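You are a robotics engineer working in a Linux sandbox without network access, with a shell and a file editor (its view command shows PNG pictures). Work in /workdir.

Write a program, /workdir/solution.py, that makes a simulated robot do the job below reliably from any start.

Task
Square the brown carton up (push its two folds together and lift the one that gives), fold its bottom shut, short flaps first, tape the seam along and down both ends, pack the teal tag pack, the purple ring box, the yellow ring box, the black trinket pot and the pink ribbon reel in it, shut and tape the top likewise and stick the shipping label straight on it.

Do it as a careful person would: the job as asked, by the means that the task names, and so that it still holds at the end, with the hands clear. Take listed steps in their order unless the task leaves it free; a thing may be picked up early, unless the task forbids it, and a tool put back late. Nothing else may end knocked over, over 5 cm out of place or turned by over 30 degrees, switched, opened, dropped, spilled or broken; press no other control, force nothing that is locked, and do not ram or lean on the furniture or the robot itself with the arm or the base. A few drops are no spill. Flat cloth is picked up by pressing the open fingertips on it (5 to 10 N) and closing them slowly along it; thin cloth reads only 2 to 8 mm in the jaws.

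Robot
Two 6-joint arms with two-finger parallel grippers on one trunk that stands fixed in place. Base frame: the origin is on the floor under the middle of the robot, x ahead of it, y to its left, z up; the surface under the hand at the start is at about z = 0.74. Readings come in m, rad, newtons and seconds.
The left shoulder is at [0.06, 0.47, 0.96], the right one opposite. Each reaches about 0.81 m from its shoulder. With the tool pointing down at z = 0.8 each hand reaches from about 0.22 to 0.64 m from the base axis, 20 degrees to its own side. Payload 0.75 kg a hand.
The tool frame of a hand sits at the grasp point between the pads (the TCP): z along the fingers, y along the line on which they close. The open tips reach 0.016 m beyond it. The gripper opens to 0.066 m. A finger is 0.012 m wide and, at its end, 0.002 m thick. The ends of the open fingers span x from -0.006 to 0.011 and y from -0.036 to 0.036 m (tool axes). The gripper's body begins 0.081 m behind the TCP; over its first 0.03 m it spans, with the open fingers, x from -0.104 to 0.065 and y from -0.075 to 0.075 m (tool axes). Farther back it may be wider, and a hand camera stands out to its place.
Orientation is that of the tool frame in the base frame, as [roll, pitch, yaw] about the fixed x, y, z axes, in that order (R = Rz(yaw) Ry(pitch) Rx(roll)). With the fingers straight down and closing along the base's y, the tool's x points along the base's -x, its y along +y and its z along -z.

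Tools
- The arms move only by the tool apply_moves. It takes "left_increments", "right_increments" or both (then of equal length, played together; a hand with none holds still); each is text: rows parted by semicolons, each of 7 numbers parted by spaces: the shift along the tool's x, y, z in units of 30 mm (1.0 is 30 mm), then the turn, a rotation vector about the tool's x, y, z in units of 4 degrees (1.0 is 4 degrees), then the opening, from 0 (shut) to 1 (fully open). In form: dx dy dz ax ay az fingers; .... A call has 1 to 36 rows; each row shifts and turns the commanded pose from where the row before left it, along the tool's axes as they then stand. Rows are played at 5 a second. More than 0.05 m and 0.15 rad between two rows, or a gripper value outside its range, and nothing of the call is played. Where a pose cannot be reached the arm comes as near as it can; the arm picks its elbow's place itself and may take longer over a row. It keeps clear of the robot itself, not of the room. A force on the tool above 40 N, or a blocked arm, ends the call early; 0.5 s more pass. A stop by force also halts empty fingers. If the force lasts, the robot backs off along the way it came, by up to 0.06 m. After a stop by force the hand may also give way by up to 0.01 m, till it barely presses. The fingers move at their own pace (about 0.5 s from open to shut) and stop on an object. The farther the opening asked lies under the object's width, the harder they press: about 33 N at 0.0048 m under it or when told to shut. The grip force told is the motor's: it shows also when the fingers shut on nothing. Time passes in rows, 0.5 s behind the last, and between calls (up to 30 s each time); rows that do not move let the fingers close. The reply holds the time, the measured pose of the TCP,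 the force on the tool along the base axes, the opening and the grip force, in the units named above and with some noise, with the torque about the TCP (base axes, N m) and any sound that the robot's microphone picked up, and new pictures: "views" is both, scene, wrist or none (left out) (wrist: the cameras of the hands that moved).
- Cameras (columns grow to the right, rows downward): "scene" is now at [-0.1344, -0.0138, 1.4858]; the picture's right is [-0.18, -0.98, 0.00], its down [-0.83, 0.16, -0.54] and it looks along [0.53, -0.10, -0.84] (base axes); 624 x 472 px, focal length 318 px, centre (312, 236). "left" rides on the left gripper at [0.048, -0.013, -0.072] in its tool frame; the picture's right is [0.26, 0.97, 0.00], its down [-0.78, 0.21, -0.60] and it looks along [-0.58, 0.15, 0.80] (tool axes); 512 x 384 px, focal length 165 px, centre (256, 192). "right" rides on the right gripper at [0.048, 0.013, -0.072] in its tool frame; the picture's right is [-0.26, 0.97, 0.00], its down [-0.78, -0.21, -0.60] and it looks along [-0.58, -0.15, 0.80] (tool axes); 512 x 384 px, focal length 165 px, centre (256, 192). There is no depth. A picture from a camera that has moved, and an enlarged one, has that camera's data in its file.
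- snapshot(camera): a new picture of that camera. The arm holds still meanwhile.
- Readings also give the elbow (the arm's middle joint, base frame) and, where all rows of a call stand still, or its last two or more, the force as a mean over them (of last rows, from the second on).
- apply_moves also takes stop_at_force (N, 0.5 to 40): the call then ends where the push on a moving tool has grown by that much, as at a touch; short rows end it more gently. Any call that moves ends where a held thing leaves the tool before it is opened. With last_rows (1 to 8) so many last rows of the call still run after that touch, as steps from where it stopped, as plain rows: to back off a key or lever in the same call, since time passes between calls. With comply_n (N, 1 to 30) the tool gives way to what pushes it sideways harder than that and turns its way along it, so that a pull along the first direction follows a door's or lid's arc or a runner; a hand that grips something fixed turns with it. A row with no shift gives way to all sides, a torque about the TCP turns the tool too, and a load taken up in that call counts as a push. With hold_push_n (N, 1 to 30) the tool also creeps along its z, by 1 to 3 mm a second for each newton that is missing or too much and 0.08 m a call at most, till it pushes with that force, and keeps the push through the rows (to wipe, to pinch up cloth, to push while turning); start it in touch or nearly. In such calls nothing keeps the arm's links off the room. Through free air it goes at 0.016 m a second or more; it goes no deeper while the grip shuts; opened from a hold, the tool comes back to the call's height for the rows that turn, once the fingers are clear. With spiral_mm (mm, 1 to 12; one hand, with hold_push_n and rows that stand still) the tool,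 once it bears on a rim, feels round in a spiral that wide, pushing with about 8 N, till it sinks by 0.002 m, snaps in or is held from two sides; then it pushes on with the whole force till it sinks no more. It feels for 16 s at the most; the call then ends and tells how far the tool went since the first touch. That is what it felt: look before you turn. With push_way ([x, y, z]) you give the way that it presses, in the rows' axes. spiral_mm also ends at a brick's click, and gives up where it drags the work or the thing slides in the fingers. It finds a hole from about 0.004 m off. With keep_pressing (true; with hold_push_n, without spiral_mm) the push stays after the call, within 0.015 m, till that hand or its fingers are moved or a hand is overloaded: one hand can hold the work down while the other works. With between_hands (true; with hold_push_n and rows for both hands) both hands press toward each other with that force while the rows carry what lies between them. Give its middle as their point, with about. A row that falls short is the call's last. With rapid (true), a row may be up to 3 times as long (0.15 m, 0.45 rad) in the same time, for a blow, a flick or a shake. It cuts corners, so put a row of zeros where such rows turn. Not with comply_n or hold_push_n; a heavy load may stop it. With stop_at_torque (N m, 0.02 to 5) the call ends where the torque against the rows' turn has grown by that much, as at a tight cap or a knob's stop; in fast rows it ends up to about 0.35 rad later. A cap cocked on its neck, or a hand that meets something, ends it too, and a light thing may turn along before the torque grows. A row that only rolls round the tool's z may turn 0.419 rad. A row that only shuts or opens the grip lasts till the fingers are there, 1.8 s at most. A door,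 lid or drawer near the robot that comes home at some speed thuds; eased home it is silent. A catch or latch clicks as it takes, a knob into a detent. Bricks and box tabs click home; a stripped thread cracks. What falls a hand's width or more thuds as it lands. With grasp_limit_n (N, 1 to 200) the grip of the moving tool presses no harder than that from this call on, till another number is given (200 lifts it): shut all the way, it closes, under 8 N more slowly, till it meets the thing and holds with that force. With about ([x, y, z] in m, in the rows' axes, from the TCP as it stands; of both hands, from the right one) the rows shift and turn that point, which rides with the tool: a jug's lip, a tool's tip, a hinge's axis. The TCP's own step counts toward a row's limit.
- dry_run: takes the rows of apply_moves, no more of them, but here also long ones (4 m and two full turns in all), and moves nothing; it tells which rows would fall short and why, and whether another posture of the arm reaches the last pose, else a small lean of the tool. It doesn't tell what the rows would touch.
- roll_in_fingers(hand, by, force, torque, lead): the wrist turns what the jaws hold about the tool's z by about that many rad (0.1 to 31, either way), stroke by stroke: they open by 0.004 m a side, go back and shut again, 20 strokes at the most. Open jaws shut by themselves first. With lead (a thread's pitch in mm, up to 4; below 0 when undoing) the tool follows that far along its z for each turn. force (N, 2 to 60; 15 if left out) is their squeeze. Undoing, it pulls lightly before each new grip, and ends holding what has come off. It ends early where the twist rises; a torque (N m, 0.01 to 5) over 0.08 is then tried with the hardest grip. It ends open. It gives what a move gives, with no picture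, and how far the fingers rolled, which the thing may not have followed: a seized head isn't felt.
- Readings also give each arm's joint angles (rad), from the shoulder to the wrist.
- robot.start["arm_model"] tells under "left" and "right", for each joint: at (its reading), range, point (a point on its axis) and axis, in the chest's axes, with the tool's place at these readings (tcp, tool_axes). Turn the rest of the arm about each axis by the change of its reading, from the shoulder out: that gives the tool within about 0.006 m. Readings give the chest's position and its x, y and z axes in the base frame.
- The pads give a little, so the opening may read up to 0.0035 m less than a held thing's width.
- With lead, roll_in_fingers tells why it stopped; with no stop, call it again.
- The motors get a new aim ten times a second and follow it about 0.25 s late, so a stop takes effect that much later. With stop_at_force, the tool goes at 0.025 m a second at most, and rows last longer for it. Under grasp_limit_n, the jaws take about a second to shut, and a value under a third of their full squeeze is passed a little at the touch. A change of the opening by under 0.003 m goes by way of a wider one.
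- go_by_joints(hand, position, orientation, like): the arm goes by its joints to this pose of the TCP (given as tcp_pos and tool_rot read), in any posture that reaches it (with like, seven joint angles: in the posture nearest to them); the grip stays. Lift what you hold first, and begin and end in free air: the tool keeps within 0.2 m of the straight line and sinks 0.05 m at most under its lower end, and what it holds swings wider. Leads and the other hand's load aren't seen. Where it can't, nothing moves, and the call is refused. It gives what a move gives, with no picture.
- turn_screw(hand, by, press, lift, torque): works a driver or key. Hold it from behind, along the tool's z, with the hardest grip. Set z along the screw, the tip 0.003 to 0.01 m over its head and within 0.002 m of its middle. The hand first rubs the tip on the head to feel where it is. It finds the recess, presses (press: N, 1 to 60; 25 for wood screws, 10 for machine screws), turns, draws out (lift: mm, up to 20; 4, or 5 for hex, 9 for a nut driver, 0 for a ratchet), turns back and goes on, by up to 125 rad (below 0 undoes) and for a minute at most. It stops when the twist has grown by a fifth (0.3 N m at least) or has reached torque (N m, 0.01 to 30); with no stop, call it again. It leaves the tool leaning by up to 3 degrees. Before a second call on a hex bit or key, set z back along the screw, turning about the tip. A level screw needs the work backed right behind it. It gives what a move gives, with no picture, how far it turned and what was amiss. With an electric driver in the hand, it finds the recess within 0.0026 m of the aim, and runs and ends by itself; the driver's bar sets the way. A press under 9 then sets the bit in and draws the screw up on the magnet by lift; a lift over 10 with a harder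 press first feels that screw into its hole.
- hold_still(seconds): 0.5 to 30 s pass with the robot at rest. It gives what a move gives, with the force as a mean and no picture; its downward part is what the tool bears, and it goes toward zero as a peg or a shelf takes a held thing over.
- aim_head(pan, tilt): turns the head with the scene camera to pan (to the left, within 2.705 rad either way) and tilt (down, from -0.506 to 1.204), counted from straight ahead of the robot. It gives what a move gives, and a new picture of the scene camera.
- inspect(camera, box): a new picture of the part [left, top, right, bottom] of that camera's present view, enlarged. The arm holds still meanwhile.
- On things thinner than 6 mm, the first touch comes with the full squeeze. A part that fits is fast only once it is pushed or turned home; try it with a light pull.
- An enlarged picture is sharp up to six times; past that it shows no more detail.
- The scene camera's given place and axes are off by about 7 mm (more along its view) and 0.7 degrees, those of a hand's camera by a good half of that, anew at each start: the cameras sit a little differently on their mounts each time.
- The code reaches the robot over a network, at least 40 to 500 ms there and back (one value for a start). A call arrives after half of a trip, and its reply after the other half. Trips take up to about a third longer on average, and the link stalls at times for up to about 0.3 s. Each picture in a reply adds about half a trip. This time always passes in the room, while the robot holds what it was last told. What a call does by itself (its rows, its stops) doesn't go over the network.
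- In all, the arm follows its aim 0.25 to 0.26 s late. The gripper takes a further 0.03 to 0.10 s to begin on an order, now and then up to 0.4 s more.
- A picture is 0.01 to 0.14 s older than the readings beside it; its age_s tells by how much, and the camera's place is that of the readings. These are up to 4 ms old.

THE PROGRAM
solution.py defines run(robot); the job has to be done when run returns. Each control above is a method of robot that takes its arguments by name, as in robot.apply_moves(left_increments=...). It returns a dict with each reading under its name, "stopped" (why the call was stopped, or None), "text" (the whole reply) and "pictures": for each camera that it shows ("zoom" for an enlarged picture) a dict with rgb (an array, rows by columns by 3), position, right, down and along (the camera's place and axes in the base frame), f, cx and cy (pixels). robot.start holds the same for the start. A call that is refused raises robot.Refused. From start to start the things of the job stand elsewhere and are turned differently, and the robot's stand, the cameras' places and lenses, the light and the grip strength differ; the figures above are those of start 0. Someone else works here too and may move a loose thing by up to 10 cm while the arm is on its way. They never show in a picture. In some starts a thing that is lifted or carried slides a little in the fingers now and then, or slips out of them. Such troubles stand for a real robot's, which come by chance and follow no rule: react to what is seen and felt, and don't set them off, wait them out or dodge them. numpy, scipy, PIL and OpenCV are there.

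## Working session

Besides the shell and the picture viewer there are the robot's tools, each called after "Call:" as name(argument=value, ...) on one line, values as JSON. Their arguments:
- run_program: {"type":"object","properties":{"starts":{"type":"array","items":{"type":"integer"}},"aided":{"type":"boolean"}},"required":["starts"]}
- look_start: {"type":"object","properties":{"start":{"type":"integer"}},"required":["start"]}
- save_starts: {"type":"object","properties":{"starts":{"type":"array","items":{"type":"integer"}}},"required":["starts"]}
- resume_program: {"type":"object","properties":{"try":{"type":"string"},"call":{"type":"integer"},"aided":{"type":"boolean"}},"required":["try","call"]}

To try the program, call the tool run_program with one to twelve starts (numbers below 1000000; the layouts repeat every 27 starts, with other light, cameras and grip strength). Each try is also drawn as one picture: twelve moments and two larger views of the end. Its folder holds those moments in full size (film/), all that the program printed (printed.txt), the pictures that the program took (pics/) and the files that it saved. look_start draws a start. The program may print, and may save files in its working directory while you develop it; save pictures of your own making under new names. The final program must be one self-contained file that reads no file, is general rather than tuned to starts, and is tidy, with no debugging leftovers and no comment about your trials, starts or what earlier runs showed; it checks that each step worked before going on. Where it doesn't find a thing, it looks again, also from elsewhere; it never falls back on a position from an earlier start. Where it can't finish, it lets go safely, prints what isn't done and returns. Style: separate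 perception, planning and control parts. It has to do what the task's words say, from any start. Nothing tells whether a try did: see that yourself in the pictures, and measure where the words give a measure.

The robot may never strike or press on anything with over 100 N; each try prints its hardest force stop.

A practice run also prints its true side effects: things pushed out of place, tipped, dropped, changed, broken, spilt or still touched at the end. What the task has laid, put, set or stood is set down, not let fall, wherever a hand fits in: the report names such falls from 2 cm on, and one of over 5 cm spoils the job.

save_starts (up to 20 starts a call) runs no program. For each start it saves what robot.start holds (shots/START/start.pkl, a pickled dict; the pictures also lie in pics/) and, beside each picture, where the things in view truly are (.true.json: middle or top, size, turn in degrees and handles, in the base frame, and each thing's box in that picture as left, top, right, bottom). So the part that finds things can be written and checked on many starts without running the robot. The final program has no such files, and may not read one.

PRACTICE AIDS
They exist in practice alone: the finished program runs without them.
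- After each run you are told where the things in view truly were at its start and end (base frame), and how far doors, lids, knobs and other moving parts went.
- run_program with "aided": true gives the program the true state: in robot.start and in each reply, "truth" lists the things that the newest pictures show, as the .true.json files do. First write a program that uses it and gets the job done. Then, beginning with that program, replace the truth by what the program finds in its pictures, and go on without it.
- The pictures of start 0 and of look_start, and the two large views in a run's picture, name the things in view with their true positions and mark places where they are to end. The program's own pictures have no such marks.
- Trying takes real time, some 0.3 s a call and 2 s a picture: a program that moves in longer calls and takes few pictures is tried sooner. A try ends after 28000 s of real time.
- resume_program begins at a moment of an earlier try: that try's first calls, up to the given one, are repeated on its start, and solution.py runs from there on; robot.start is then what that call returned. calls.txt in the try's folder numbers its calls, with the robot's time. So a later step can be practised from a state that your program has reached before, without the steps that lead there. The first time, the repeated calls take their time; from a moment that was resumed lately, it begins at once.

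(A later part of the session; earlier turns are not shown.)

```bash
cd /workdir; cat src/a_geom.py src/b_control.py
```

```text
import itertools
import math

import cv2
import numpy as np
from scipy import ndimage, optimize, sparse, spatial
from scipy.spatial.transform import Rotation

# ======================================================================================
# Geometry and kinematics
# ======================================================================================

X, Y, Z = np.eye(3)
HANDS = ('left', 'right')
TABLE = 0.74
rad, deg = math.radians, math.degrees


class Trouble(Exception):
    """A step could not be done."""


def vec(*values):
    return np.array(values, float)


def sin(degrees):
    return math.sin(rad(degrees))


def cos(degrees):
    return math.cos(rad(degrees))


def unit(v):
    return np.asarray(v, float) / np.linalg.norm(v)


def turn(axis, angle):
    x, y, z = unit(axis)
    cross = np.array([[0, -z, y], [z, 0, -x], [-y, x, 0]])
    return np.eye(3) + math.sin(angle) * cross + (1 - math.cos(angle)) * cross @ cross


def rotvec(matrix):
    return Rotation.from_matrix(matrix).as_rotvec()


def wrap(angle, period=2 * math.pi):
    return (angle + period / 2) % period - period / 2


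def heading(angle):
    return vec(math.cos(angle), math.sin(angle), 0)


def bearing(v):
    return math.atan2(v[1], v[0])


class Pose:
    """A rigid frame: place p and axes R (columns)."""

    def __init__(self, p=(0, 0, 0), R=None):
        self.p = np.array(p, float)
        self.R = np.eye(3) if R is None else np.array(R, float)

    def __matmul__(self, other):
        return Pose(self.p + self.R @ other.p, self.R @ other.R)

    def __repr__(self):
        return '%s pointing %s' % (self.p.round(3), self.R[:, 2].round(2))

    @property
    def yaw(self):
        return bearing(self.R[:, 0])

    def inv(self):
        return Pose(-self.R.T @ self.p, self.R.T)

    def at(self, *local):
        """Local point(s) in the outer frame."""
        return np.asarray(local[0] if len(local) == 1 else local, float) @ self.R.T + self.p

    def local(self, point):
        return (np.asarray(point, float) - self.p) @ self.R

    def shifted(self, shift):
        return Pose(self.p + shift, self.R)

    def backed(self, distance):
        """The pose drawn back along its own z."""
        return self.shifted(-distance * self.R[:, 2])

    def turned(self, axis, angle, about=None):
        about = self.p if about is None else about
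        R = turn(axis, angle)
        return Pose(about + R @ (self.p - about), R @ self.R)

    def toward(self, other, share):
        step = Rotation.from_rotvec(share * rotvec(self.R.T @ other.R)).as_matrix()
        return Pose(self.p + share * (other.p - self.p), self.R @ step)

    def gap(self, other):
        return np.linalg.norm(other.p - self.p), np.linalg.norm(rotvec(self.R.T @ other.R))


def level(x, y, yaw, z=TABLE):
    return Pose((x, y, z), turn(Z, yaw))


def nudge(six):
    """The pose given by a shift and a rotation vector."""
    return Pose(six[:3], Rotation.from_rotvec(six[3:6]).as_matrix())


def tool_axes(fingers, closing):
    """Tool axes with z along `fingers` and y as near to `closing` as can be."""
    z = unit(fingers)
    y = unit(closing - z * (closing @ z))
    return np.column_stack([np.cross(y, z), y, z])


class ArmModel:
    """Closed-form kinematics of one arm, with the joints counted as on the right arm."""

    UPPER, FORE, HAND, CRANK = 0.3059, 0.300, 0.1997, 0.1965
    LOW = vec(-2.9, -1.73, 0.1, -2.9, -1.75, -2.9)
    HIGH = vec(2.9, 1.17, 3.0, 2.9, 2.1, 2.9)
    STRAIGHT = 0.15  # rad; bent less, the wrist's two rolls cannot be told apart
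    FLANGE = np.array([[0., 0, 1], [0, 1, 0], [-1, 0, 0]])

    def __init__(self, hand):
        side = -1 if hand == 'left' else 1
        self.shoulder = vec(0.06, -0.47 * side, 0.96)
        self.signs = vec(side, 1, 1, side, 1, side)

    def from_reading(self, angles):
        return np.delete(np.asarray(angles, float), 2) * self.signs

    def to_reading(self, q):
        return [float(a) for a in np.insert(q * self.signs, 2, 0.0)]

    def links(self, q):
        """Elbow, wrist and tool pose at joint angles q."""
        waist = turn(Z, q[0])
        lean = q[1] + self.CRANK
        elbow = self.shoulder + self.UPPER * waist @ vec(math.sin(lean), 0, math.cos(lean))
        fore = waist @ turn(Y, q[1] + q[2] - math.pi / 2)
        wrist = elbow + self.FORE * fore[:, 0]
        R = fore @ turn(X, q[3]) @ turn(Y, q[4]) @ turn(X, q[5]) @ self.FLANGE
        return elbow, wrist, Pose(wrist + self.HAND * R[:, 2], R)

    def tool(self, q):
        return self.links(q)[2]

    def torques(self, q, force, point):
        """Joint torques that exert the force at a point given in the tool's frame."""
        here = self.tool(q).at(point)
        return np.array([(self.tool(q + step).at(point) - here) @ force / 1e-5 for step in 1e-5 * np.eye(6)])

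    def postures(self, pose):
        """Both wrist postures that reach the pose (joint limits aside), or none."""
        d = pose.p - self.HAND * pose.R[:, 2] - self.shoulder
        span = np.linalg.norm(d)
        if not 0.03 < span < self.UPPER + self.FORE:
            return []
        inner = math.acos((self.UPPER ** 2 + span ** 2 - self.FORE ** 2) / (2 * self.UPPER * span))
        knee = math.acos((self.UPPER ** 2 + self.FORE ** 2 - span ** 2) / (2 * self.UPPER * self.FORE))
        lean = math.atan2(math.hypot(d[0], d[1]), d[2]) - inner
        q0, q1, q2 = bearing(d), lean - self.CRANK, math.pi - knee + self.CRANK
        M = (turn(Z, q0) @ turn(Y, q1 + q2 - math.pi / 2)).T @ pose.R @ self.FLANGE.T
        bend = math.acos(np.clip(M[0, 0], -1, 1))
        q3, q5 = math.atan2(M[1, 0], -M[2, 0]), math.atan2(M[0, 1], M[0, 2])
        return [vec(q0, q1, q2, q3, bend, q5),
                vec(q0, q1, q2, wrap(q3 + math.pi), -bend, wrap(q5 + math.pi))]

    def margin(self, q):
        """How far (rad) the posture is from joint ends and from the stretched elbow."""
        return min(np.min(q - self.LOW), np.min(self.HIGH - q), q[2] - self.CRANK - 0.1)

    def solve(self, pose, near=None):
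        """The posture nearest to `near` (else, where its joints allow, the one with the wrist bent forward), or None."""
        options = self.postures(pose)
        if not options:
            return None
        if near is None:
            return max(options, key=lambda q: min(self.margin(q), 0.2) + 0.01 * (q[4] > 0))
        options = [near + wrap(q - near) for q in options]
        return min(options, key=lambda q: np.abs(q - near).sum())

    def ease(self, q, poses):
        """The least room (rad, up to 0.3) that the joints have on the way from q through the poses."""
        least = 0.3
        for pose in poses:
            q = self.solve(pose, q)
            if q is None:
                return -1.0
            least = min(least, self.margin(q), q[2] - self.CRANK - 0.3)
        return least

    def start_for(self, poses):
        """The posture at the first pose from which the others are best reached, or None."""
        return max(self.postures(poses[0]), key=lambda q: min(self.ease(q, poses), 0.2) + 0.01 * (q[4] > 0), default=None)

    def chain(self, poses):
        """Postures for the poses, with the wrist bent the same way in all."""
        postures = [self.start_for(poses)]
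        for pose in poses[1:]:
            postures.append(self.solve(pose, postures[-1]))
        return postures

    def reaches(self, poses):
        return any(self.ease(q, poses) > 0.1 for q in self.postures(poses[0]))

    def carried(self, q, shift):
        """The posture that shifts the tool, as far as it can, without moving the wrist's joints."""
        goal = self.tool(q).p + shift
        low, high = self.LOW[:3] + (0, 0.02, 0.4), self.HIGH[:3] - 0.02
        arm = optimize.least_squares(lambda a: self.tool(np.r_[a, q[3:]]).p - goal, np.clip(q[:3], low, high), bounds=(low, high))
        return np.r_[arm.x, q[3:]]

    def legs(self, q, goal):
        """The way to the goal, as (posture, whether the wrist straightens on the way to it). Only its bend changes then."""
        if abs(q[4] - goal[4]) < 0.1 or q[4] * goal[4] > 0 and abs(goal[4]) > min(self.STRAIGHT, abs(q[4])):
            return [(goal, False)]
        before = q + (goal - q) * min(1, q[4] / (q[4] - goal[4]))
        after = before.copy()
        before[4], after[4] = np.clip((q[4], goal[4]), -0.3, 0.3)
        return [(before, False), (after, True), (goal, False)]


ARMS = {hand: ArmModel(hand) for hand in HANDS}
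# ======================================================================================
# Control: absolute moves on top of the robot's incremental rows
# ======================================================================================

OPEN, SHUT = 0.066, 0.0


class Arm:
    """One arm's state: where it is meant to be and what its motors were last told."""

    PLAY = vec(0.005, 0.011, 0.0085, 0.004, 0.0035, 0.006)  # how far each joint trails, by friction
    STIFFNESS = vec(80, 250, 250, 50, 80, 30)  # N m / rad
    PUSH_STEP = 4.0  # N a row

    def __init__(self, hand, reading):
        self.hand, self.model = hand, ARMS[hand]
        self.offsets = np.zeros(6)  # true joint angles less their readings
        self.lead = np.zeros(6)
        self.push = np.zeros(3)  # the force that the tool is to exert
        self.strain = np.zeros(6)  # what the joints are told beyond their place for that force
        self.opening = OPEN
        self.carry()
        self.read(reading)
        self.anchor(1.0, self.joints)

    def carry(self, weight=0.0, centre=(0, 0, 0), contact=(0, 0, 0)):
        """Tell what is held: its weight, and where it has its centre and touches the work (tool frame)."""
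        self.weight, self.centre, self.contact = weight, centre, contact

    def read(self, reading):
        self.read_joints = self.model.from_reading(reading[self.hand + '_joint angles'])
        self.width = reading[self.hand + '_gripper_width']
        self.force = np.array(reading[self.hand + '_ft_force'])  # DEV

    @property
    def joints(self):
        return self.read_joints + self.offsets

    @property
    def pose(self):
        return self.model.tool(self.joints)

    @property
    def aim(self):
        return self.model.tool(self.posture)

    @property
    def lag(self):
        """How far the tool stands from where it is meant to be."""
        return self.pose.gap(self.aim)[0]

    def nearest(self, pose):
        """The posture for the pose that the joints have the shortest way to, or None."""
        return min((q for q in self.model.postures(pose) if self.model.margin(q) > 0),
                   key=lambda q: np.abs(q - self.posture).sum(), default=None)

    def anchor(self, share, posture=None):
        """Take it that the present command stands for a posture this much nearer to the measured one."""
        posture = self.posture if posture is None else posture
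        self.posture = self.model.solve(self.model.tool(posture).toward(self.pose, share), self.joints)
        if self.posture is None:
            self.posture = self.joints
        self.command = self.model.tool(self.told(self.posture))

    def told(self, posture):
        """The joint angles that the motors have to be told for a posture."""
        return posture - self.offsets + self.lead + self.strain

    def halt(self):
        """Take it that the motors are told to stay where they are, as after a stop."""
        self.lead, self.strain, self.push = np.zeros(6), np.zeros(6), np.zeros(3)
        self.anchor(1.0)

    def set_offsets(self, offsets):
        self.posture, self.offsets = self.posture + offsets - self.offsets, offsets

    def plan(self, poses):
        """The postures along the poses; raises where one is out of reach.

        Where the wrist comes nearly straight, the joints go evenly from the posture before to the one after.
        """
        postures, skipped = [self.posture], 0
        for k, pose in enumerate(poses):
            last = postures[-1]
            q = self.model.solve(pose, last)
            if q is not None and abs(q[4]) < self.model.STRAIGHT and k < len(poses) - 1:
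                skipped += 1
                continue
            if q is None or self.model.margin(q) < min(0, self.model.margin(self.posture)):
                raise Trouble('the %s hand cannot reach %s' % (self.hand, pose))
            postures += [last + (q - last) * (i + 1) / (skipped + 1) for i in range(skipped + 1)]
            skipped = 0
        return postures[1:]

    def route(self, points):
        """The legs (see ArmModel.legs) through poses or postures; raises where one is out of reach."""
        legs = [(self.posture, False)]
        for goal in self.model.chain(points) if isinstance(points[0], Pose) else points:
            if goal is None or self.model.margin(goal) < min(0, self.model.margin(self.posture)):
                raise Trouble('the %s hand cannot reach %s' % (self.hand, points[-1]))
            legs += self.model.legs(legs[-1][0], goal)
        return legs[1:]

    def row(self, posture, opening, push):
        """The increment that takes the arm to the posture, each joint led by its play."""
        self.lead = np.clip(self.lead + 8 * (posture - self.posture), -self.PLAY, self.PLAY)
        change = push - self.push
        self.push = self.push + change * min(1.0, self.PUSH_STEP / max(np.linalg.norm(change), 1e-9))
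        self.strain = sum(self.model.torques(posture, force, point) / self.STIFFNESS
                          for force, point in ((self.push, self.contact), (self.weight * Z, self.centre)))
        step = self.command.inv() @ self.model.tool(self.told(posture))
        shift, angle = Pose().gap(step)
        step = Pose().toward(step, 1 / max(1, shift / 0.049, angle / 0.147))
        self.posture, self.command, self.opening = posture, self.command @ step, opening
        values = [*(step.p / 0.03), *(rotvec(step.R) / rad(4)), np.clip(opening / OPEN, 0, 1)]
        return ' '.join('%.4f' % v for v in values)


class Driver:
    """Plays paths of true, absolute tool poses with one or both arms. A move that is stopped raises Trouble."""

    ROW_TIME, MAX_ROWS = 0.2, 36
    JOINT_STEP = 0.18  # rad; the most that a joint turns in a row
    ASTRAY = 0.07  # m; no contact holds a hand that far from its aim

    def __init__(self, robot):
        self.robot = robot
        self.arms = {hand: Arm(hand, robot.start) for hand in HANDS}
        self.left, self.right = self.arms['left'], self.arms['right']
        self.heard = ''  # the sounds of the last move
        self.reading = robot.start  # DEV

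    def call(self, name, **arguments):
        try:
            reply = getattr(self.robot, name)(**arguments)
        except self.robot.Refused as refusal:
            raise Trouble('%s was refused: %s' % (name, refusal))
        if 'left_joint angles' in reply:
            self.reading = reply  # DEV
            for arm in self.arms.values():
                arm.read(reply)
        return reply

    def play(self, paths, free=(), **options):
        """Play {hand: [(posture, opening, push), ...]}, one a row.

        The hands in `free` touch nothing at the end, so their miss there corrects later commands.
        """
        easing = max((math.ceil(np.linalg.norm(self.arms[hand].push) / Arm.PUSH_STEP) for hand in free), default=0)
        paths = {hand: [(self.arms[hand].posture, self.arms[hand].opening, path[0][2])] * easing + path
                 for hand, path in paths.items()}
        count = max(max(len(path), math.ceil(np.linalg.norm(path[-1][2] - self.arms[hand].push) / Arm.PUSH_STEP))
                    for hand, path in paths.items())
        self.heard = ''
        for first in range(0, count, self.MAX_ROWS):
            rows = range(first, min(count, first + self.MAX_ROWS))
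            texts = {hand + '_increments': '; '.join(self.arms[hand].row(*path[min(k, len(path) - 1)]) for k in rows)
                     for hand, path in paths.items()}
            reply = self.call('apply_moves', views='none', **texts, **options)
            self.heard += ''.join(line for line in reply['text'].splitlines() if line.startswith('heard'))
            astray = 'out of reach' in reply['text'] or any(self.arms[hand].lag > self.ASTRAY for hand in paths)
            if astray or reply['stopped']: print('  ASTRAY #%d' % DEV['n'], rows, {h: (self.arms[h].posture.round(2), self.arms[h].joints.round(2), self.arms[h].pose.p.round(3), self.arms[h].force) for h in paths}, [l for l in reply['text'].splitlines() if 'reach' in l], [f.name + str(f.lineno) for f in __import__('traceback').extract_stack()[-5:-1]])  # DEV
            if reply['stopped'] or astray:
                for hand in paths:
                    self.arms[hand].halt()
                raise Trouble('a move ended early: %s' % (reply['stopped'] or 'the arm did not follow'))
        for hand in free:
            arm = self.arms[hand]
            if arm.lag > 0.018: print('  MISS', hand, round(arm.lag, 3), arm.aim.p, arm.pose.p)  # DEV
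            arm.anchor(0.6 if arm.lag < 0.02 else 1.0)

    def move(self, goals, speed=0.12, spin=0.55, rest=0, push=None, **options):
        """Move the hands in step along straight legs: {hand: pose or [pose or (pose, opening), ...]}."""
        legs = {}
        for hand, points in goals.items():
            opening, legs[hand] = self.arms[hand].opening, []
            for point in points if isinstance(points, list) else [points]:
                pose, opening = point if isinstance(point, tuple) else (point, opening)
                legs[hand].append((pose, opening))
        steps = {hand: [] for hand in goals}
        last = {hand: self.arms[hand].aim for hand in goals}
        for k in range(max(len(leg) for leg in legs.values())):
            now = {hand: leg[min(k, len(leg) - 1)] for hand, leg in legs.items()}
            gaps = [last[hand].gap(pose) for hand, (pose, _) in now.items()]
            rows = max(1, *(math.ceil(max(d / speed, a / spin) / self.ROW_TIME - 1e-6) for d, a in gaps))
            for hand, (pose, opening) in now.items():
                steps[hand] += [(last[hand].toward(pose, (i + 1) / rows), opening) for i in range(rows)]
                last[hand] = pose
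        plans = {hand: [self.arms[hand].posture, *self.arms[hand].plan([pose for pose, _ in path])] for hand, path in steps.items()}
        swings = np.max([np.abs(np.diff(plan, axis=0)).max(1) for plan in plans.values()], 0)
        shares = [(k, (i + 1) / parts) for k, parts in enumerate(1 + (swings // self.JOINT_STEP).astype(int)) for i in range(parts)]
        self.play({hand: [(plan[k] + (plan[k + 1] - plan[k]) * share, steps[hand][k][1], (push or {}).get(hand, np.zeros(3)))
                          for k, share in shares + shares[-1:] * rest] for hand, plan in plans.items()}, **options)

    def go(self, goals, **options):
        """Like move, for paths that end in free air."""
        self.move(goals, free=tuple(goals), **options)

    def grip(self, hand, width, **options):
        arm = self.arms[hand]
        self.play({hand: [(arm.posture, width, arm.push)]}, **options)
        return arm.width

    def glide(self, goals, speed=0.17, spin=0.55, opening=None):
        """Go through free air along straight lines in joint space: {hand: pose, posture or a list of them}."""
        routes = {hand: self.arms[hand].route(points if isinstance(points, list) else [points]) for hand, points in goals.items()}
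        while any(routes.values()):
            paths = {}
            for hand, route in routes.items():
                arm = self.arms[hand]
                if route and route[0][1]:
                    self.swing(hand, route.pop(0)[0])
                width = arm.opening if opening is None else opening[hand] if isinstance(opening, dict) else opening
                q = arm.posture
                while route and not route[0][1]:
                    stop = route.pop(0)[0]
                    fine = [arm.model.tool(q + (stop - q) * s) for s in np.linspace(0, 1, 21)]
                    seconds = 20 * max(max(d / speed, a / spin) for d, a in map(Pose.gap, fine, fine[1:]))
                    rows = max(1, math.ceil(max(seconds, np.abs(stop - q).max() / (2 * spin)) / self.ROW_TIME))
                    paths.setdefault(hand, []).extend((q + (stop - q) * (i + 1) / rows, width, np.zeros(3)) for i in range(rows))
                    q = stop
            self.play(paths, free=tuple(paths))

    def swing(self, hand, posture):
        """Go to a posture by the robot's own joint move, which unlike rows can take the wrist through the straight."""
        arm = self.arms[hand]
        joints = arm.told(posture)
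        pose = arm.model.tool(joints)
        reply = self.call('go_by_joints', hand=hand, position=pose.p.tolist(), like=arm.model.to_reading(joints),
                          orientation=Rotation.from_matrix(pose.R).as_euler('xyz').tolist())
        if reply['stopped']:
            arm.halt()
            raise Trouble('a move ended early: %s' % reply['stopped'])
        arm.anchor(1.0)
```

```bash
cd /workdir; cat src/z_dev.py; cat lg; cat exp/all.py
```

```text
# ---- development helpers (not part of the final program) ----
import pickle, base64, time, re
KEYS = set()
np.set_printoptions(precision=4, suppress=True, linewidth=200)
TRUTH = {}; LAST = {}; DEV = dict(n=0, step=0, k=0, pics=True)
def T(name): return TRUTH.get(name)
def angs():
    return ' '.join('%s=%d' % (''.join(w[0] for w in t['name'].split()[2:]), round(t['now'])) for t in TRUTH.values() if 'now' in t and (abs(t['now']) >= 2 or 'wall' in t['name']))
class Counting:
    def __init__(self, robot):
        self._r = robot; self.start = robot.start; self.Refused = robot.Refused
        self.note(robot.start)
    def note(self, r):
        if r.get('truth') is not None:
            TRUTH.clear(); TRUTH.update({t['name']: t for t in r['truth']}); LAST.update(TRUTH)
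    def __getattr__(self, name):
        f = getattr(self._r, name)
        def g(**k):
            DEV['n'] += 1
            r = f(**k); self.note(r)
            for l in r.get('text', '').split('\n'):
                if l.startswith('heard') and l.replace('rip', '').strip('heard:, '): print('  #%d %s' % (DEV['n'], l))
                key = re.sub(r'[-\d.]+', '', l)[:28]
                if key not in KEYS: KEYS.add(key); print('  TEXT #%d %s' % (DEV['n'], l[:300]))
            return r
        return g
def plain(x):
    if isinstance(x, Picture): return ('OBJ', 'Picture', plain({**vars(x), 'rgb': np.zeros(x.rgb.shape[:2] + (0,))}))
    if isinstance(x, (Pose, Carton, Places, Calibration, Roller)): return ('OBJ', type(x).__name__, plain(part(x, 'driver', 'eyes', 'arm')))
    if isinstance(x, dict): return {k: plain(v) for k, v in x.items()}
    if isinstance(x, (list, tuple)): return type(x)(plain(v) for v in x)
    return x
def unplain(x):
    if isinstance(x, tuple) and len(x) == 3 and isinstance(x[0], str) and x[0] == 'OBJ':
        o = object.__new__(globals()[x[1]]); vars(o).update(unplain(x[2])); return o
    if isinstance(x, tuple) and len(x) == 3 and isinstance(x[0], str) and x[0] == 'Pose': return Pose(x[1], x[2])
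    if isinstance(x, dict): return {k: unplain(v) for k, v in x.items()}
    if isinstance(x, (list, tuple)): return type(x)(unplain(v) for v in x)
    return x
def part(o, *skip): return {k: v for k, v in vars(o).items() if k not in skip}
class Halt(Exception): pass
LIMIT = dict(troubles=99, seen=0)
def mark(self, tag=''):
    d = self.driver
    if not tag and LIMIT['seen'] >= LIMIT['troubles']: raise Halt()
    st = dict(dev=DEV, job=part(self, 'driver', 'eyes'), eyes=part(self.eyes, 'driver'), arms={h: part(a, 'model') for h, a in d.arms.items()},
              reading={k: v for k, v in d.reading.items() if k != 'pictures'})
    pickle.dump(plain(st), open('ck_%04d%s.pkl' % (DEV['n'], tag), 'wb'))
    print('== step %d call %d t %.0f %s' % (DEV['step'], DEV['n'], d.reading['time'], tag))
def restore(job, st):
    st = unplain(st); DEV.update(st['dev'])
    for k, v in st['job'].items(): setattr(job, k, v)
    if job.label is not None and job.label.p[2] < 0.8: job.label = job.label.shifted(FEEDER_HEIGHT * Z)
    vars(job.eyes).update(st['eyes']); job.driver.reading = st['reading']
    if job.roller: job.roller.driver, job.roller.eyes, job.roller.arm = job.driver, job.eyes, job.driver.right
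    for h, a in st['arms'].items(): vars(job.driver.arms[h]).update(a)
    return st
def begin(robot):
    c = Counting(robot)
    if RESUME is None: JOB[:] = [Job(c)]; return JOB[0]
    st = pickle.loads(base64.b64decode(RESUME)); c.start = st['reading']; c.note(st['reading'])
    job = Job(c); restore(job, st); JOB[:] = [job]; return job
def carry_on(job, last=99, troubles=2):
    LIMIT['troubles'] = troubles if not os.path.exists('/workdir/lib.py') or os.getcwd() != '/workdir' else 99
    try: carry_on_(job, last)
    except Halt: print('NOT DONE: halted in step', DEV['step']); job.mark('end')
def carry_on_(job, last):
    steps = job.steps()
    while DEV['step'] < min(last + 1, len(steps)):
        name, step, rounds = steps[DEV['step']]
        if not job.persist(step, rounds): print('NOT DONE', name); break
        DEV['step'] += 1
    else: print('ALL DONE')
    job.mark('end')
    if DEV['step'] == len(steps): job.withdraw()
def show(self, tag, hands=HANDS):
    d = self.driver
    print('  [%s]' % tag, ' | '.join('%s e%s F%s w%.1f' % (h[0], ((d.arms[h].pose.p - d.arms[h].aim.p) * 1000).round(0), d.arms[h].force.round(0), d.arms[h].width * 1000) for h in hands), angs())
def told(self, c, q):
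    err = ''
    for n, k in (('brown carton', 0), ('brown carton back wall', 1)):
        if T(n):
            s = 1 - 2 * k; p = c.walls.at(s * HALF_WIDTH * heading(rad(c.shear)) + s * CARD / 2 * Y)
            err = 'err %s' % ((p - T(n)['centre']) * 1000).round(0); break
    print('  SEE %s %.3f %.3f %.0f sh%.0f fl %s q%.2f |' % (c.stance, c.x, c.y, deg(c.yaw), c.shear, np.round(c.values[4:]).astype(int), q), err, angs())
def told_roll(self, gun, force, seen):
    d = self.driver; M = Pose(gun.p, turn(Z, bearing(gun.R[:, 2]) + math.pi / 2)); G = d.right.pose @ seen; g = truegun(G); h = seen.inv()
    mm = lambda v: (np.asarray(v) * 1000).round().astype(int)
    lean = lambda F: deg(math.atan2(*(M.R.T @ F.R[:, 0])[[0, 2]] * (1, -1)))
    print('   roll %s l%.0f f%s e%s' % (mm(JOB[0].carton.mouth.local(gun.p))[::2], lean(gun), (M.R.T @ force)[::2].round(1), mm(M.local(G.p))), g and 'true%s l%.0f' % (mm(M.local(g.p)), lean(g)),
          'give%s trim%s a%.0f q%.2f w%.1f' % (mm(M.R.T @ d.right.pose.R @ self.give), mm(self.trim), deg(math.atan2(-h.R[2, 2], h.R[0, 2])), self.quality, d.right.width * 1000), d.heard[7:])
def note_tape(picture, name, rgb, blue, aside, taped):
    if not DEV['pics']: return
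    keep(picture, 't%04d' % DEV['n']); cv2.imwrite('t%04d_%s.png' % (DEV['n'], name[:4].strip()), cv2.resize(rgb.clip(0, 255).astype(np.uint8), None, fx=3, fy=3)[..., ::-1])
    row = taped.mean(1) > 0.5
    print('  tape', name, (blue[aside < 0.011].mean(0) - np.median(blue[aside > 0.042]))[::8 if name == 'seam' else 3].round(2), 'across', np.flatnonzero(row)[[0, -1]] * 2 - 60 if row.any() else None)
def snap(self, tag):
    if not DEV['pics']: return
    self.show(tag)
    for cam in HANDS: keep(self.eyes.look(cam), 'l%04d_%s' % (DEV['n'], cam))
    keep(self.eyes.zoom(self.carton.mouth.p, 0.13), 'l%04d_scene' % DEV['n']); print('  ', T('shipping label'), 'L', self.driver.left.pose.p)
    pickle.dump(plain({h: a.pose for h, a in self.driver.arms.items()}), open('l%04d.pkl' % DEV['n'], 'wb'))
Job.snap = snap
Job.fetching = lambda self, poses: None
Job.mark, Job.show, Job.told, Roller.told_roll = mark, show, told, told_roll
JOB = []
def note(m, text='', quiet=False):
    if DEV['pics']:
        DEV['k'] += 1; cv2.imwrite('v%04d_%d.jpg' % (DEV['n'], DEV['k']), overlay(m, text=text)[..., ::-1])
        if not quiet: keep(m.picture, 'p%04d' % DEV['n'])
def note_thing(t, F, q, s):
    o = T(t.name) or T('red ' + t.name); c = F.at(GUN_LYING.at(-0.142, 0.051, 0)) if t is GUN else F.p
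    print('  %s %s %.0f q%.2f c%.2f' % (t.name.split()[0], F.p.round(3), deg(F.yaw), q, s), 'err %s' % ((c - o['centre'])[:2] * 1000).round() if o else '')
def keep(pic, name):
    pickle.dump((cv2.imencode('.png', pic.rgb)[1], pic.pose.p, pic.pose.R, pic.f, pic.centre, pic.gains), open('%s.pic' % name, 'wb')); return pic
def loadpic(path):
    rgb, p, R, *rest = pickle.load(open(path, 'rb')); return Picture(rgb if rgb.ndim == 3 else cv2.imdecode(rgb, 1), Pose(p, R), *rest)
def truegun(guess):
    """true gun frame (origin roller centre) from truth"""
    t = T('red tape gun')
    if t is None: return None
    c = np.array(t['centre']); h = np.array(t['handles'][0])
    def res(w):
        R = Rotation.from_rotvec(w).as_matrix() @ guess.R
        return [*((R @ vec(-0.093, -0.018, 0) - (h - c)) / 0.0005), (deg(math.acos(np.clip(R[2, 2], -1, 1))) - t['tilt']) / 0.3,
                deg(wrap(bearing(R[:, 0]) - rad(t['yaw']))) * math.hypot(R[0, 0], R[1, 0]) / 0.3, *(w * 2)]
    s = optimize.least_squares(res, np.zeros(3) + 1e-3)
    R = Rotation.from_rotvec(s.x).as_matrix() @ guess.R
    return Pose(c - R @ vec(-0.142, 0.051, 0), R)
def chk(hand, poses, q=None):
    A = ARMS[hand]; out = []
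    for P in poses:
        q = A.solve(P, q)
        out.append(None if q is None else (np.degrees(q).round(0), round(A.margin(q), 2)))
    return out
def overlay(m, name=None, text=''):
    im = m.picture.rgb.copy()
    un = ~m.edges.known[0]; im[un] = im[un] * vec(.7, .7, 1)
    pts, tg, w = m.view(m.values); px = m.picture.pixels(pts)
    for p, k in zip(px, w):
        if k > 0 and abs(p).max() < 5000: cv2.circle(im, (int(p[0]), int(p[1])), 1, (0, 255, 0), -1)
    cv2.putText(im, '%.2f %.0f %s' % (m.quality, m.score, text), (5, im.shape[0] - 8), 0, 0.7, (255, 255, 255), 2)
    if name: cv2.imwrite(name, im[..., ::-1])
    return im
import builtins, os
def print(*a, **k):
    text = ' '.join(map(str, a)).replace('np.float64', '')
    if text.startswith(('Trying again', 'The tape has gaps')): LIMIT['seen'] += 1
    if os.path.exists('/workdir/lib.py') and os.getcwd() == '/workdir': return builtins.print(text)
    with open('log.txt', 'a') as f: f.write(text + '\n')
    if text.startswith(('NOT DONE', 'ALL DONE', 'Not done')): builtins.print(text)

def trace(*names, rows=4):
    """log the truth every few rows of the contact moves in these Job methods"""
    def wrap_method(name):
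        f = getattr(Job, name)
        def g(self, *a, **k):
            d = self.driver; play, call = d.play, d.call
            def play2(paths, free=(), **o):
                if free: return play(paths, free, **o)
                def call2(n, **kk):
                    r = call(n, **kk); c = T('brown carton') or T('brown carton back wall') or {}
                    self.show('%s #%d' % (name[:6], DEV['n']), list(paths)); print('       ', c.get('centre'), c.get('yaw'), c.get('tilt')); return r
                d.MAX_ROWS, d.call = rows, call2
                try: return play(paths, free, **o)
                finally: del d.MAX_ROWS, d.call
            d.play = play2
            try: return f(self, *a, **k)
            finally: del d.play
        setattr(Job, name, g)
    for name in names: wrap_method(name)
#!/bin/bash
# lg RUN START [from-pattern [to-pattern]] : compact log
f=runs/$(printf %03d $((10#$1)))_start$2/log.txt
sed -n "/${3:-== step}/,${4:+/$4/}${4:+p}$([ -z "$4" ] && echo '$p')" $f | grep -v -E '^\s+\[[a-z_]+ #|^\s{6,}(\[|None)|short \[|^calibration|^  touch|TEXT|^(left|right)[_ ]|^chest|^head pan|^stops so' | { [ -n "$R" ] && cat || grep -v '^   roll'; } | cut -c1-${W:-150}
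def run(robot):
    carry_on(begin(robot), 13, troubles=5)
```

```bash
cd /workdir; cat src/e_things.py
```

```text
# ======================================================================================
# Perception: the things of the job
# ======================================================================================

CARD, FLAP = 0.0034, 0.075
HALF_LENGTH, HALF_WIDTH = 0.11, 0.075
HALF_HEIGHTS = (0.0455, 0.042)  # of the long and the short walls
MOUTH = Pose((0, 0, 0.0445))  # amid the upper creases, from amid the walls


def tube_figure(shear, upper, lower, out):
    """The carton about the middle of its walls: left, near, right and far wall, each with two flaps."""
    slant = HALF_WIDTH * heading(rad(shear))
    corners = [slant + HALF_LENGTH * X, slant - HALF_LENGTH * X, -slant - HALF_LENGTH * X, -slant + HALF_LENGTH * X]
    figure = Figure()
    for k, corner in enumerate(corners):
        side, half = corners[(k + 1) % 4] - corner, HALF_HEIGHTS[k % 2]
        along = unit(side)
        outward = vec(along[1], -along[0], 0)
        figure += Figure.panel(corner + out * outward + half * Z, -2 * half * Z, side, sides=3)
        for up, angle in ((Z, upper[k]), (-Z, lower)):
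            way, face = up * cos(angle) - outward * sin(angle), outward * cos(angle) + up * sin(angle)
            figure += Figure.panel(corner + 0.003 * along + half * up + out * face, side - 0.006 * along, FLAP * way, sides=3)
    return figure


class Carton:
    """The carton as it is seen or expected.

    It is lying (on its front wall, whose middle is at x, y; the yaw points to the right fold), upended (standing on
    its top flaps), on end or upright; the yaw is then that of the seam. The shear is the angle between its walls,
    and the upper flaps count from straight, inward positive, both in degrees. Lying, the far flap is the upper left one.
    """

    HEIGHTS = {'upended': 0.1205, 'on end': 0.1135, 'upright': 0.049}  # of the walls' middle
    FIELDS = ('x', 'y', 'yaw', 'shear', 'left', 'near', 'right', 'far')

    def __init__(self, stance, x, y, yaw, shear=90, left=0, near=0, right=0, far=0):
        self.stance, self.x, self.y, self.yaw, self.shear = stance, x, y, yaw, shear
        self.left, self.near, self.right, self.far = left, near, right, far

    def but(self, **changes):
        return Carton(**{**vars(self), **changes})

    def at(self, place):
        return self.but(x=place.p[0], y=place.p[1], yaw=place.yaw)

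    @property
    def values(self):
        return [getattr(self, field) for field in self.FIELDS]

    @property
    def place(self):
        return level(self.x, self.y, self.yaw)

    @property
    def walls(self):
        """The frame amid the walls, with x along the seam and z toward the flaps that are being worked on."""
        if self.stance == 'lying':
            middle = (HALF_WIDTH * cos(self.shear), 0, CARD + HALF_WIDTH * sin(self.shear))
            return self.place @ Pose(middle, np.column_stack([-X, -Z, -Y]))
        return self.place @ Pose(self.HEIGHTS[self.stance] * Z, turn(Y, rad(90 if self.stance == 'on end' else 0)))

    @property
    def mouth(self):
        return self.walls @ MOUTH

    @property
    def figure(self):
        return tube_figure(self.shear, self.values[4:], 90 if self.stance == 'upright' else 0,
                           CARD if self.stance == 'lying' else CARD / 2).placed(self.walls)

    def is_at(self, place, distance, degrees):
        shift, angle = self.place.gap(place)
        return shift < distance and angle < rad(degrees)


def robot_pixels(picture):
    """Where the picture is dark and grey, as the arms are."""
    rgb = cv2.GaussianBlur(picture.rgb.astype(np.float32), (0, 0), 1.0)
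    grey = ((rgb[..., 0] < 1.2 * rgb[..., 2] + 4) & (rgb.max(2) < 110)).astype(np.uint8)
    return cv2.dilate(cv2.morphologyEx(grey, cv2.MORPH_OPEN, np.ones((7, 7))), np.ones((7, 7))) > 0


def carton_match(edges, guess, doubts):
    return Match(edges, lambda values: Carton(guess.stance, *values).figure, guess.values, (0.1, 0.1, 0.4, *doubts))


def flap_lift(edges, carton):
    """The angle of the lying carton's upper left flap: the first edge that is met from its crease on."""
    for angle in range(-45, 0):
        ends = edges.picture.pixels(carton.but(far=angle).figure.lines[-5])
        if edges.read(edges.sharp, *np.linspace(*ends, 40).T, ends[1] - ends[0]).mean() > 0.45:
            return angle
    return 0


def find_carton(picture, guesses, reach, swing):
    """The carton that fits the picture best, within reach of one of the guesses, and the quality of that fit."""
    edges, results = Edges(picture, robot_pixels(picture)), []
    for guess in guesses:
        if guess.stance == 'lying':
            doubts, scanned = (15, 0.1, 0.1, 0.1, 5), {3: np.arange(0, 60, 3.0)}
        elif guess.stance == 'on end':
            doubts, scanned = (2, 0.1, 0.1, 0.1, 0.1), {}
        else:
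            doubts, scanned = (20, 25, 25, 25, 25), {index: np.arange(-75, 96, 5.0) for index in (4, 5, 6, 7)}
            if guess.stance == 'upended':
                scanned = {3: np.arange(18, 120, 4.0), **scanned}
        match = carton_match(edges, guess, doubts)
        match.solve(match.places(reach, swing, 3), scanned)
        found = Carton(guess.stance, *match.values)
        results.append((match.score, found.but(far=flap_lift(edges, found)) if guess.stance == 'lying' else found, match.quality))
        note(match)  # DEV
    return max(results, key=lambda result: result[0])[1:]


def carton_now(picture, carton):
    """The carton where the picture shows it, if it was moved as a whole; else where it was."""
    match = carton_match(Edges(picture, robot_pixels(picture)), carton, [1] * 5)
    score = match.solve().score
    near = match.values
    match.solve(match.places(0.12, rad(30), 2))
    note(match, 'stay %.0f' % score)  # DEV
    return Carton(carton.stance, *(match.values if match.score > 1.2 * score + 5 else near))


# Where the tape belongs: each face's frame from the mouth, with x along the tape, and the span along that.
TAPED_FACES = {'seam': (Pose(CARD * Z), (-0.104, 0.105)),
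               'near end': (Pose(-(HALF_LENGTH + CARD / 2) * X, turn(Y, rad(90))), (0.008, 0.053)),
               'far end': (Pose((HALF_LENGTH + CARD / 2) * X, turn(Y, rad(90))), (0.008, 0.053))}


def tape_share(picture, mouth, name):
    """How much of a face's middle line is under tape, which is less blue than the card beside it."""
    face, span = TAPED_FACES[name]
    rgb = cv2.blur(picture.sample(grid(mouth @ face, span, (-0.06, 0.061), 0.002)).astype(np.float32), (3, 1)) + 5
    blue, aside = np.log(rgb[..., 2] / rgb[..., 0]), np.abs(np.arange(-30, 31)) * 0.002
    taped = blue < np.median(blue[aside > 0.042]) - 0.15
    note_tape(picture, name, rgb, blue, aside, taped)  # DEV
    return np.mean(taped[(aside > 0.003) & (aside < 0.011)].mean(0) > 0.7)


COLOURS = {'teal': (37, 172, 162), 'purple': (168, 129, 222), 'yellow': (230, 197, 60), 'red': (196, 48, 57),
           'white': (235, 228, 224), 'grey': (153, 138, 122)}


def likeness(rgb, colour):
    """How much (0 to 1) white-balanced pixels have the named colour, in light or in some shade."""
    ratios = np.log(rgb + 20) - np.log(np.array(COLOURS[colour]) + 20)
    light = ratios.mean(-1)
    cast = np.linalg.norm(ratios - light[..., None], axis=-1)
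    plain = colour in ('white', 'grey')
    return np.exp(-(cast / (0.12 if plain else 0.3)) ** 2 - (light / (0.3 if plain else 0.7)) ** 2).astype(np.float32)


def band_mean(values, inner, outer):
    """The mean over a ring about each cell."""
    distance = np.hypot(*np.mgrid[-int(outer):int(outer) + 1, -int(outer):int(outer) + 1])
    band = ((distance >= inner) & (distance <= outer)).astype(np.float32)
    return cv2.filter2D(values, -1, band / band.sum())


def fit_rigid(edges, figure, guess, reach, swing):
    """The frame near the guess in which a figure that stands level fits best, and the quality of that fit."""
    match = Match(edges, lambda values: figure.placed(level(*values, guess.p[2])),
                  (*guess.p[:2], guess.yaw), (reach + 0.01, reach + 0.01, swing + 0.001))
    match.solve(match.places(reach, swing, 2))
    note(match, quiet=True)  # DEV
    return level(*match.values, guess.p[2]), match.quality


class Thing:
    """A rigid thing that stands level, known by its figure and by a patch of colour on its top, over its frame's origin."""

    def __init__(self, name, figure, height, radius, middle, rim, slack, swing, sure_fit=0.4):
        self.name, self.figure, self.height, self.sure_fit = name, figure, height, sure_fit
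        self.radius, self.middle, self.rim = radius, middle, rim
        self.slack, self.swing = slack, swing  # how far the thing may be from the patch, and turned from the base axes

    def patches(self, picture, centre, reach):
        """Places with the one colour in the middle, the other at the rim and none of it beyond: (strength, point)."""
        step = 0.003
        points = grid(Pose(centre), (-reach, reach), (-reach, reach), step)
        rgb = picture.sample(points) * picture.gains
        inside, around = likeness(rgb, self.middle) * picture.shows(points), likeness(rgb, self.rim)
        size = self.radius / step
        score = (band_mean(inside, 0, 0.65 * size) * band_mean(around, 0.8 * size, 1.1 * size)
                 * (1 - band_mean(around, 2 * size, 2.4 * size)) ** 3)
        peaks = np.argwhere((score == ndimage.maximum_filter(score, 9)) & (score > max(0.02, 0.3 * score.max())))
        return sorted(((score[i, j], points[i, j]) for i, j in peaks), key=lambda patch: -patch[0])[:3]

    def find(self, picture, centre, reach, floor=lambda point: TABLE):
        """The thing's frame within reach of the centre, on the height that `floor` gives, and the fit's quality."""
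        edges, results = Edges(picture), [(0, None, 0.0)]
        for strength, point in self.patches(picture, vec(*centre[:2], floor(centre) + self.height), reach + 0.04):
            frame, quality = fit_rigid(edges, self.figure, level(*point[:2], 0, floor(point)), self.slack, self.swing)
            results.append(((quality > self.sure_fit) + quality * strength ** 0.3, frame, quality))
            note_thing(self, frame, quality, strength)  # DEV
        return max(results, key=lambda result: result[0])[1:]


class Good(Thing):
    """A thing to be packed. Its frame is under its middle, with x across its width."""

    def __init__(self, name, length, width, height, is_round, middle, rim):
        top = Figure.ring(height * Z, width / 2) if is_round else Figure.oblong(width, length, height)
        if middle != rim:
            top += Figure.oblong(width - 0.008, length - 0.008, height)
        super().__init__(name, top, height, width / 2, middle, rim, 0.012, 0 if is_round else math.pi / 2)
        self.width, self.opening = width, min(OPEN, width + 0.014)
        self.body = (Figure.drum(height / 2 * Z, width / 2, height / 2) if is_round else
                     Figure.block(vec(-width / 2, -length / 2, 0), vec(width / 2, length / 2, height)))
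        self.plain_fit = 0.36 if is_round else 0.43 if length == width else 0.53  # more than its body fits where it isn't
        self.turns = np.arange(0, 360, 15 if is_round else 90 if length == width else 180)  # that leave it the same

    def is_at(self, picture, frame, reach, least):
        """Whether a near view shows the good's body within reach of the frame, with a fit of at least that quality."""
        found, quality = fit_rigid(Edges(picture), self.body, frame, reach, rad(10))
        keep(picture, 'g%04d' % DEV['n']) if DEV['pics'] else 0; note_thing(self, found, quality, 0); print('   off', (frame.local(found.p) * 1000).round())  # DEV
        return quality > least and found.gap(frame)[0] < reach


GOODS = [Good('teal tag pack', 0.075, 0.045, 0.024, False, 'teal', 'teal'),
         Good('purple ring box', 0.051, 0.051, 0.04, False, 'grey', 'purple'),
         Good('yellow ring box', 0.051, 0.051, 0.04, False, 'grey', 'yellow'),
         Good('black trinket pot', 0.049, 0.049, 0.046, True, 'red', 'red'),
         Good('pink ribbon reel', 0.052, 0.052, 0.026, True, 'white', 'white')]
BOARD_HALF, BOARD_HEIGHT = vec(0.1, 0.125, 0), 0.008
BOARD = Figure.oblong(*2 * BOARD_HALF[:2], BOARD_HEIGHT)

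LABEL_LENGTH, LABEL_WIDTH, FEEDER_HEIGHT = 0.114, 0.076, 0.075
LABEL = Thing('shipping label', Figure.oblong(LABEL_LENGTH, LABEL_WIDTH, 0), 0, 0.036, 'white', 'white', 0.04, rad(50), 0.52)
FEEDER = (Figure.block(vec(-0.045, -0.06, -FEEDER_HEIGHT), vec(0.075, 0.06, 0))  # from the label on it
          + Figure.panel(vec(-LABEL_LENGTH, -LABEL_WIDTH, 0) / 2, LABEL_LENGTH * X, LABEL_WIDTH * Y))

# The tape gun's frame has its origin amid the roller, x from the handle to the roll, z along the roller.
HUB = vec(-0.106, 0.059, 0)
GUN_FIGURE = (Figure.drum(HUB, 0.054, 0.024) + Figure.ring(HUB + 0.024 * Z, 0.037) + Figure.drum(0 * Z, 0.0118, 0.0245)
              + Figure.block(vec(-0.2945, 0.0225, -0.016), vec(-0.172, 0.0435, 0.016))
              + Figure(panels=[(vec(-0.195, 0.02, -0.027), 0.195 * X, 0.055 * Y)]))
GUN_LYING = Pose(0.029 * Z - HUB)  # the gun's frame, from the table under its hub
GUN = Thing('tape gun', GUN_FIGURE.placed(GUN_LYING), 0.053, 0.034, 'red', 'red', 0.015, rad(50))

HANDLE = Thing('handle', None, 0, 0.012, 'red', 'red', 0, 0)
HANDLE_MIDDLE = vec(-0.24, 0.033, 0)
GUN_WHOLE = (GUN_FIGURE + Figure.ring(HUB - 0.024 * Z, 0.037)
             + Figure.loop([(x, y, -0.029) for x, y in ((-0.003, -0.005), (-0.05, 0.004), (-0.19, 0.02), (-0.19, 0.075), (-0.084, 0.07))])
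             + Figure(panels=[(HUB + vec(-0.04, -0.04, z), 0.08 * X, 0.08 * Y) for z in (-0.024, 0.024)]))


def fallen_gun(picture, centre, reach):
    """The frame of the tape gun where it has fallen, on either side and perhaps propped up, and the fit's quality."""
    def resting(values):
        frame = level(*values[:3], TABLE + 0.029) @ Pose(R=turn(Y, values[3]) @ turn(X, values[4])) @ Pose(-HANDLE_MIDDLE)
        ray = picture.pose.p - frame.at(HUB)
        return frame.shifted((TABLE - frame.at(GUN_WHOLE.lines)[..., 2].min()) * ray / ray[2])

    edges, matches = Edges(picture), []
    for _, point in HANDLE.patches(picture, vec(*centre[:2], TABLE + 0.035), reach):
        for roll in (0, math.pi):
            match = Match(edges, lambda values: GUN_WHOLE.placed(resting(values)), (*point[:2], 0, 0, roll), (0.1, 0.1, 4, 0.2, 0.2))
            matches.append(match.solve(match.places(0.06, math.pi, 2)))
    results = [(0, None, 0.0)]
    for match in sorted(matches, key=lambda match: match.score)[-2:]:
        flat, starts = match.values, [match.values]
        for tilts in itertools.product((-0.2, 0, 0.2), repeat=2):
            match.guess = flat + (0, 0, 0, *tilts)
            starts += match.places(0.025, 0.15, 1)
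        match.guess = flat
        match.solve(sorted(starts, key=match.rough)[-3:])
        results.append((match.score, resting(match.values), match.quality))
        note(match, quiet=match.quality < 0.3); print('  fallen', flat.round(2), match.values.round(2), round(match.score), round(match.quality, 2))  # DEV
    return max(results, key=lambda result: result[0])[1:]


# What the right hand's camera sees of the gun when it's held.
GUN_FACE = (Figure.ring(HUB + 0.024 * Z, 0.054) + Figure.ring(HUB + 0.024 * Z, 0.0375) + Figure.ring(HUB + 0.029 * Z, 0.013)
            + Figure(Figure.panel(vec(-0.225, 0.0225, 0.015), 0.021 * Y, 0.058 * X, sides=3).lines))
GUN_HELD = Pose((-0.192, 0.033, -0.002), tool_axes(vec(cos(36), 0, -sin(36)), -Y)).inv()  # its usual frame in the tool's


def gun_in_hand(picture, tool):
    """The held gun's frame in the tool's, and the quality of the fit."""
    def slipped(values):
        return Pose(R=GUN_HELD.R) @ nudge(values) @ Pose(-GUN_HELD.inv().p)

    match = Match(Edges(picture), lambda values: GUN_FACE.placed(tool @ slipped(values)), np.zeros(6),
                  (0.008, 0.002, 0.005, 0.12, 0.15, 0.12))
    trials = [vec(shift, 0, 0, -twist * swing, rise, swing) for shift in (-0.005, 0, 0.005, 0.01) for twist in (0, 0.5, 1)
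              for rise in np.arange(-0.32, 0.1, 0.04) for swing in np.arange(-0.2, 0.21, 0.04)]
    match.solve(sorted(trials, key=match.rough)[-5:])
    note(match, quiet=match.quality > 0.55)  # DEV
    return slipped(match.values), match.quality
```

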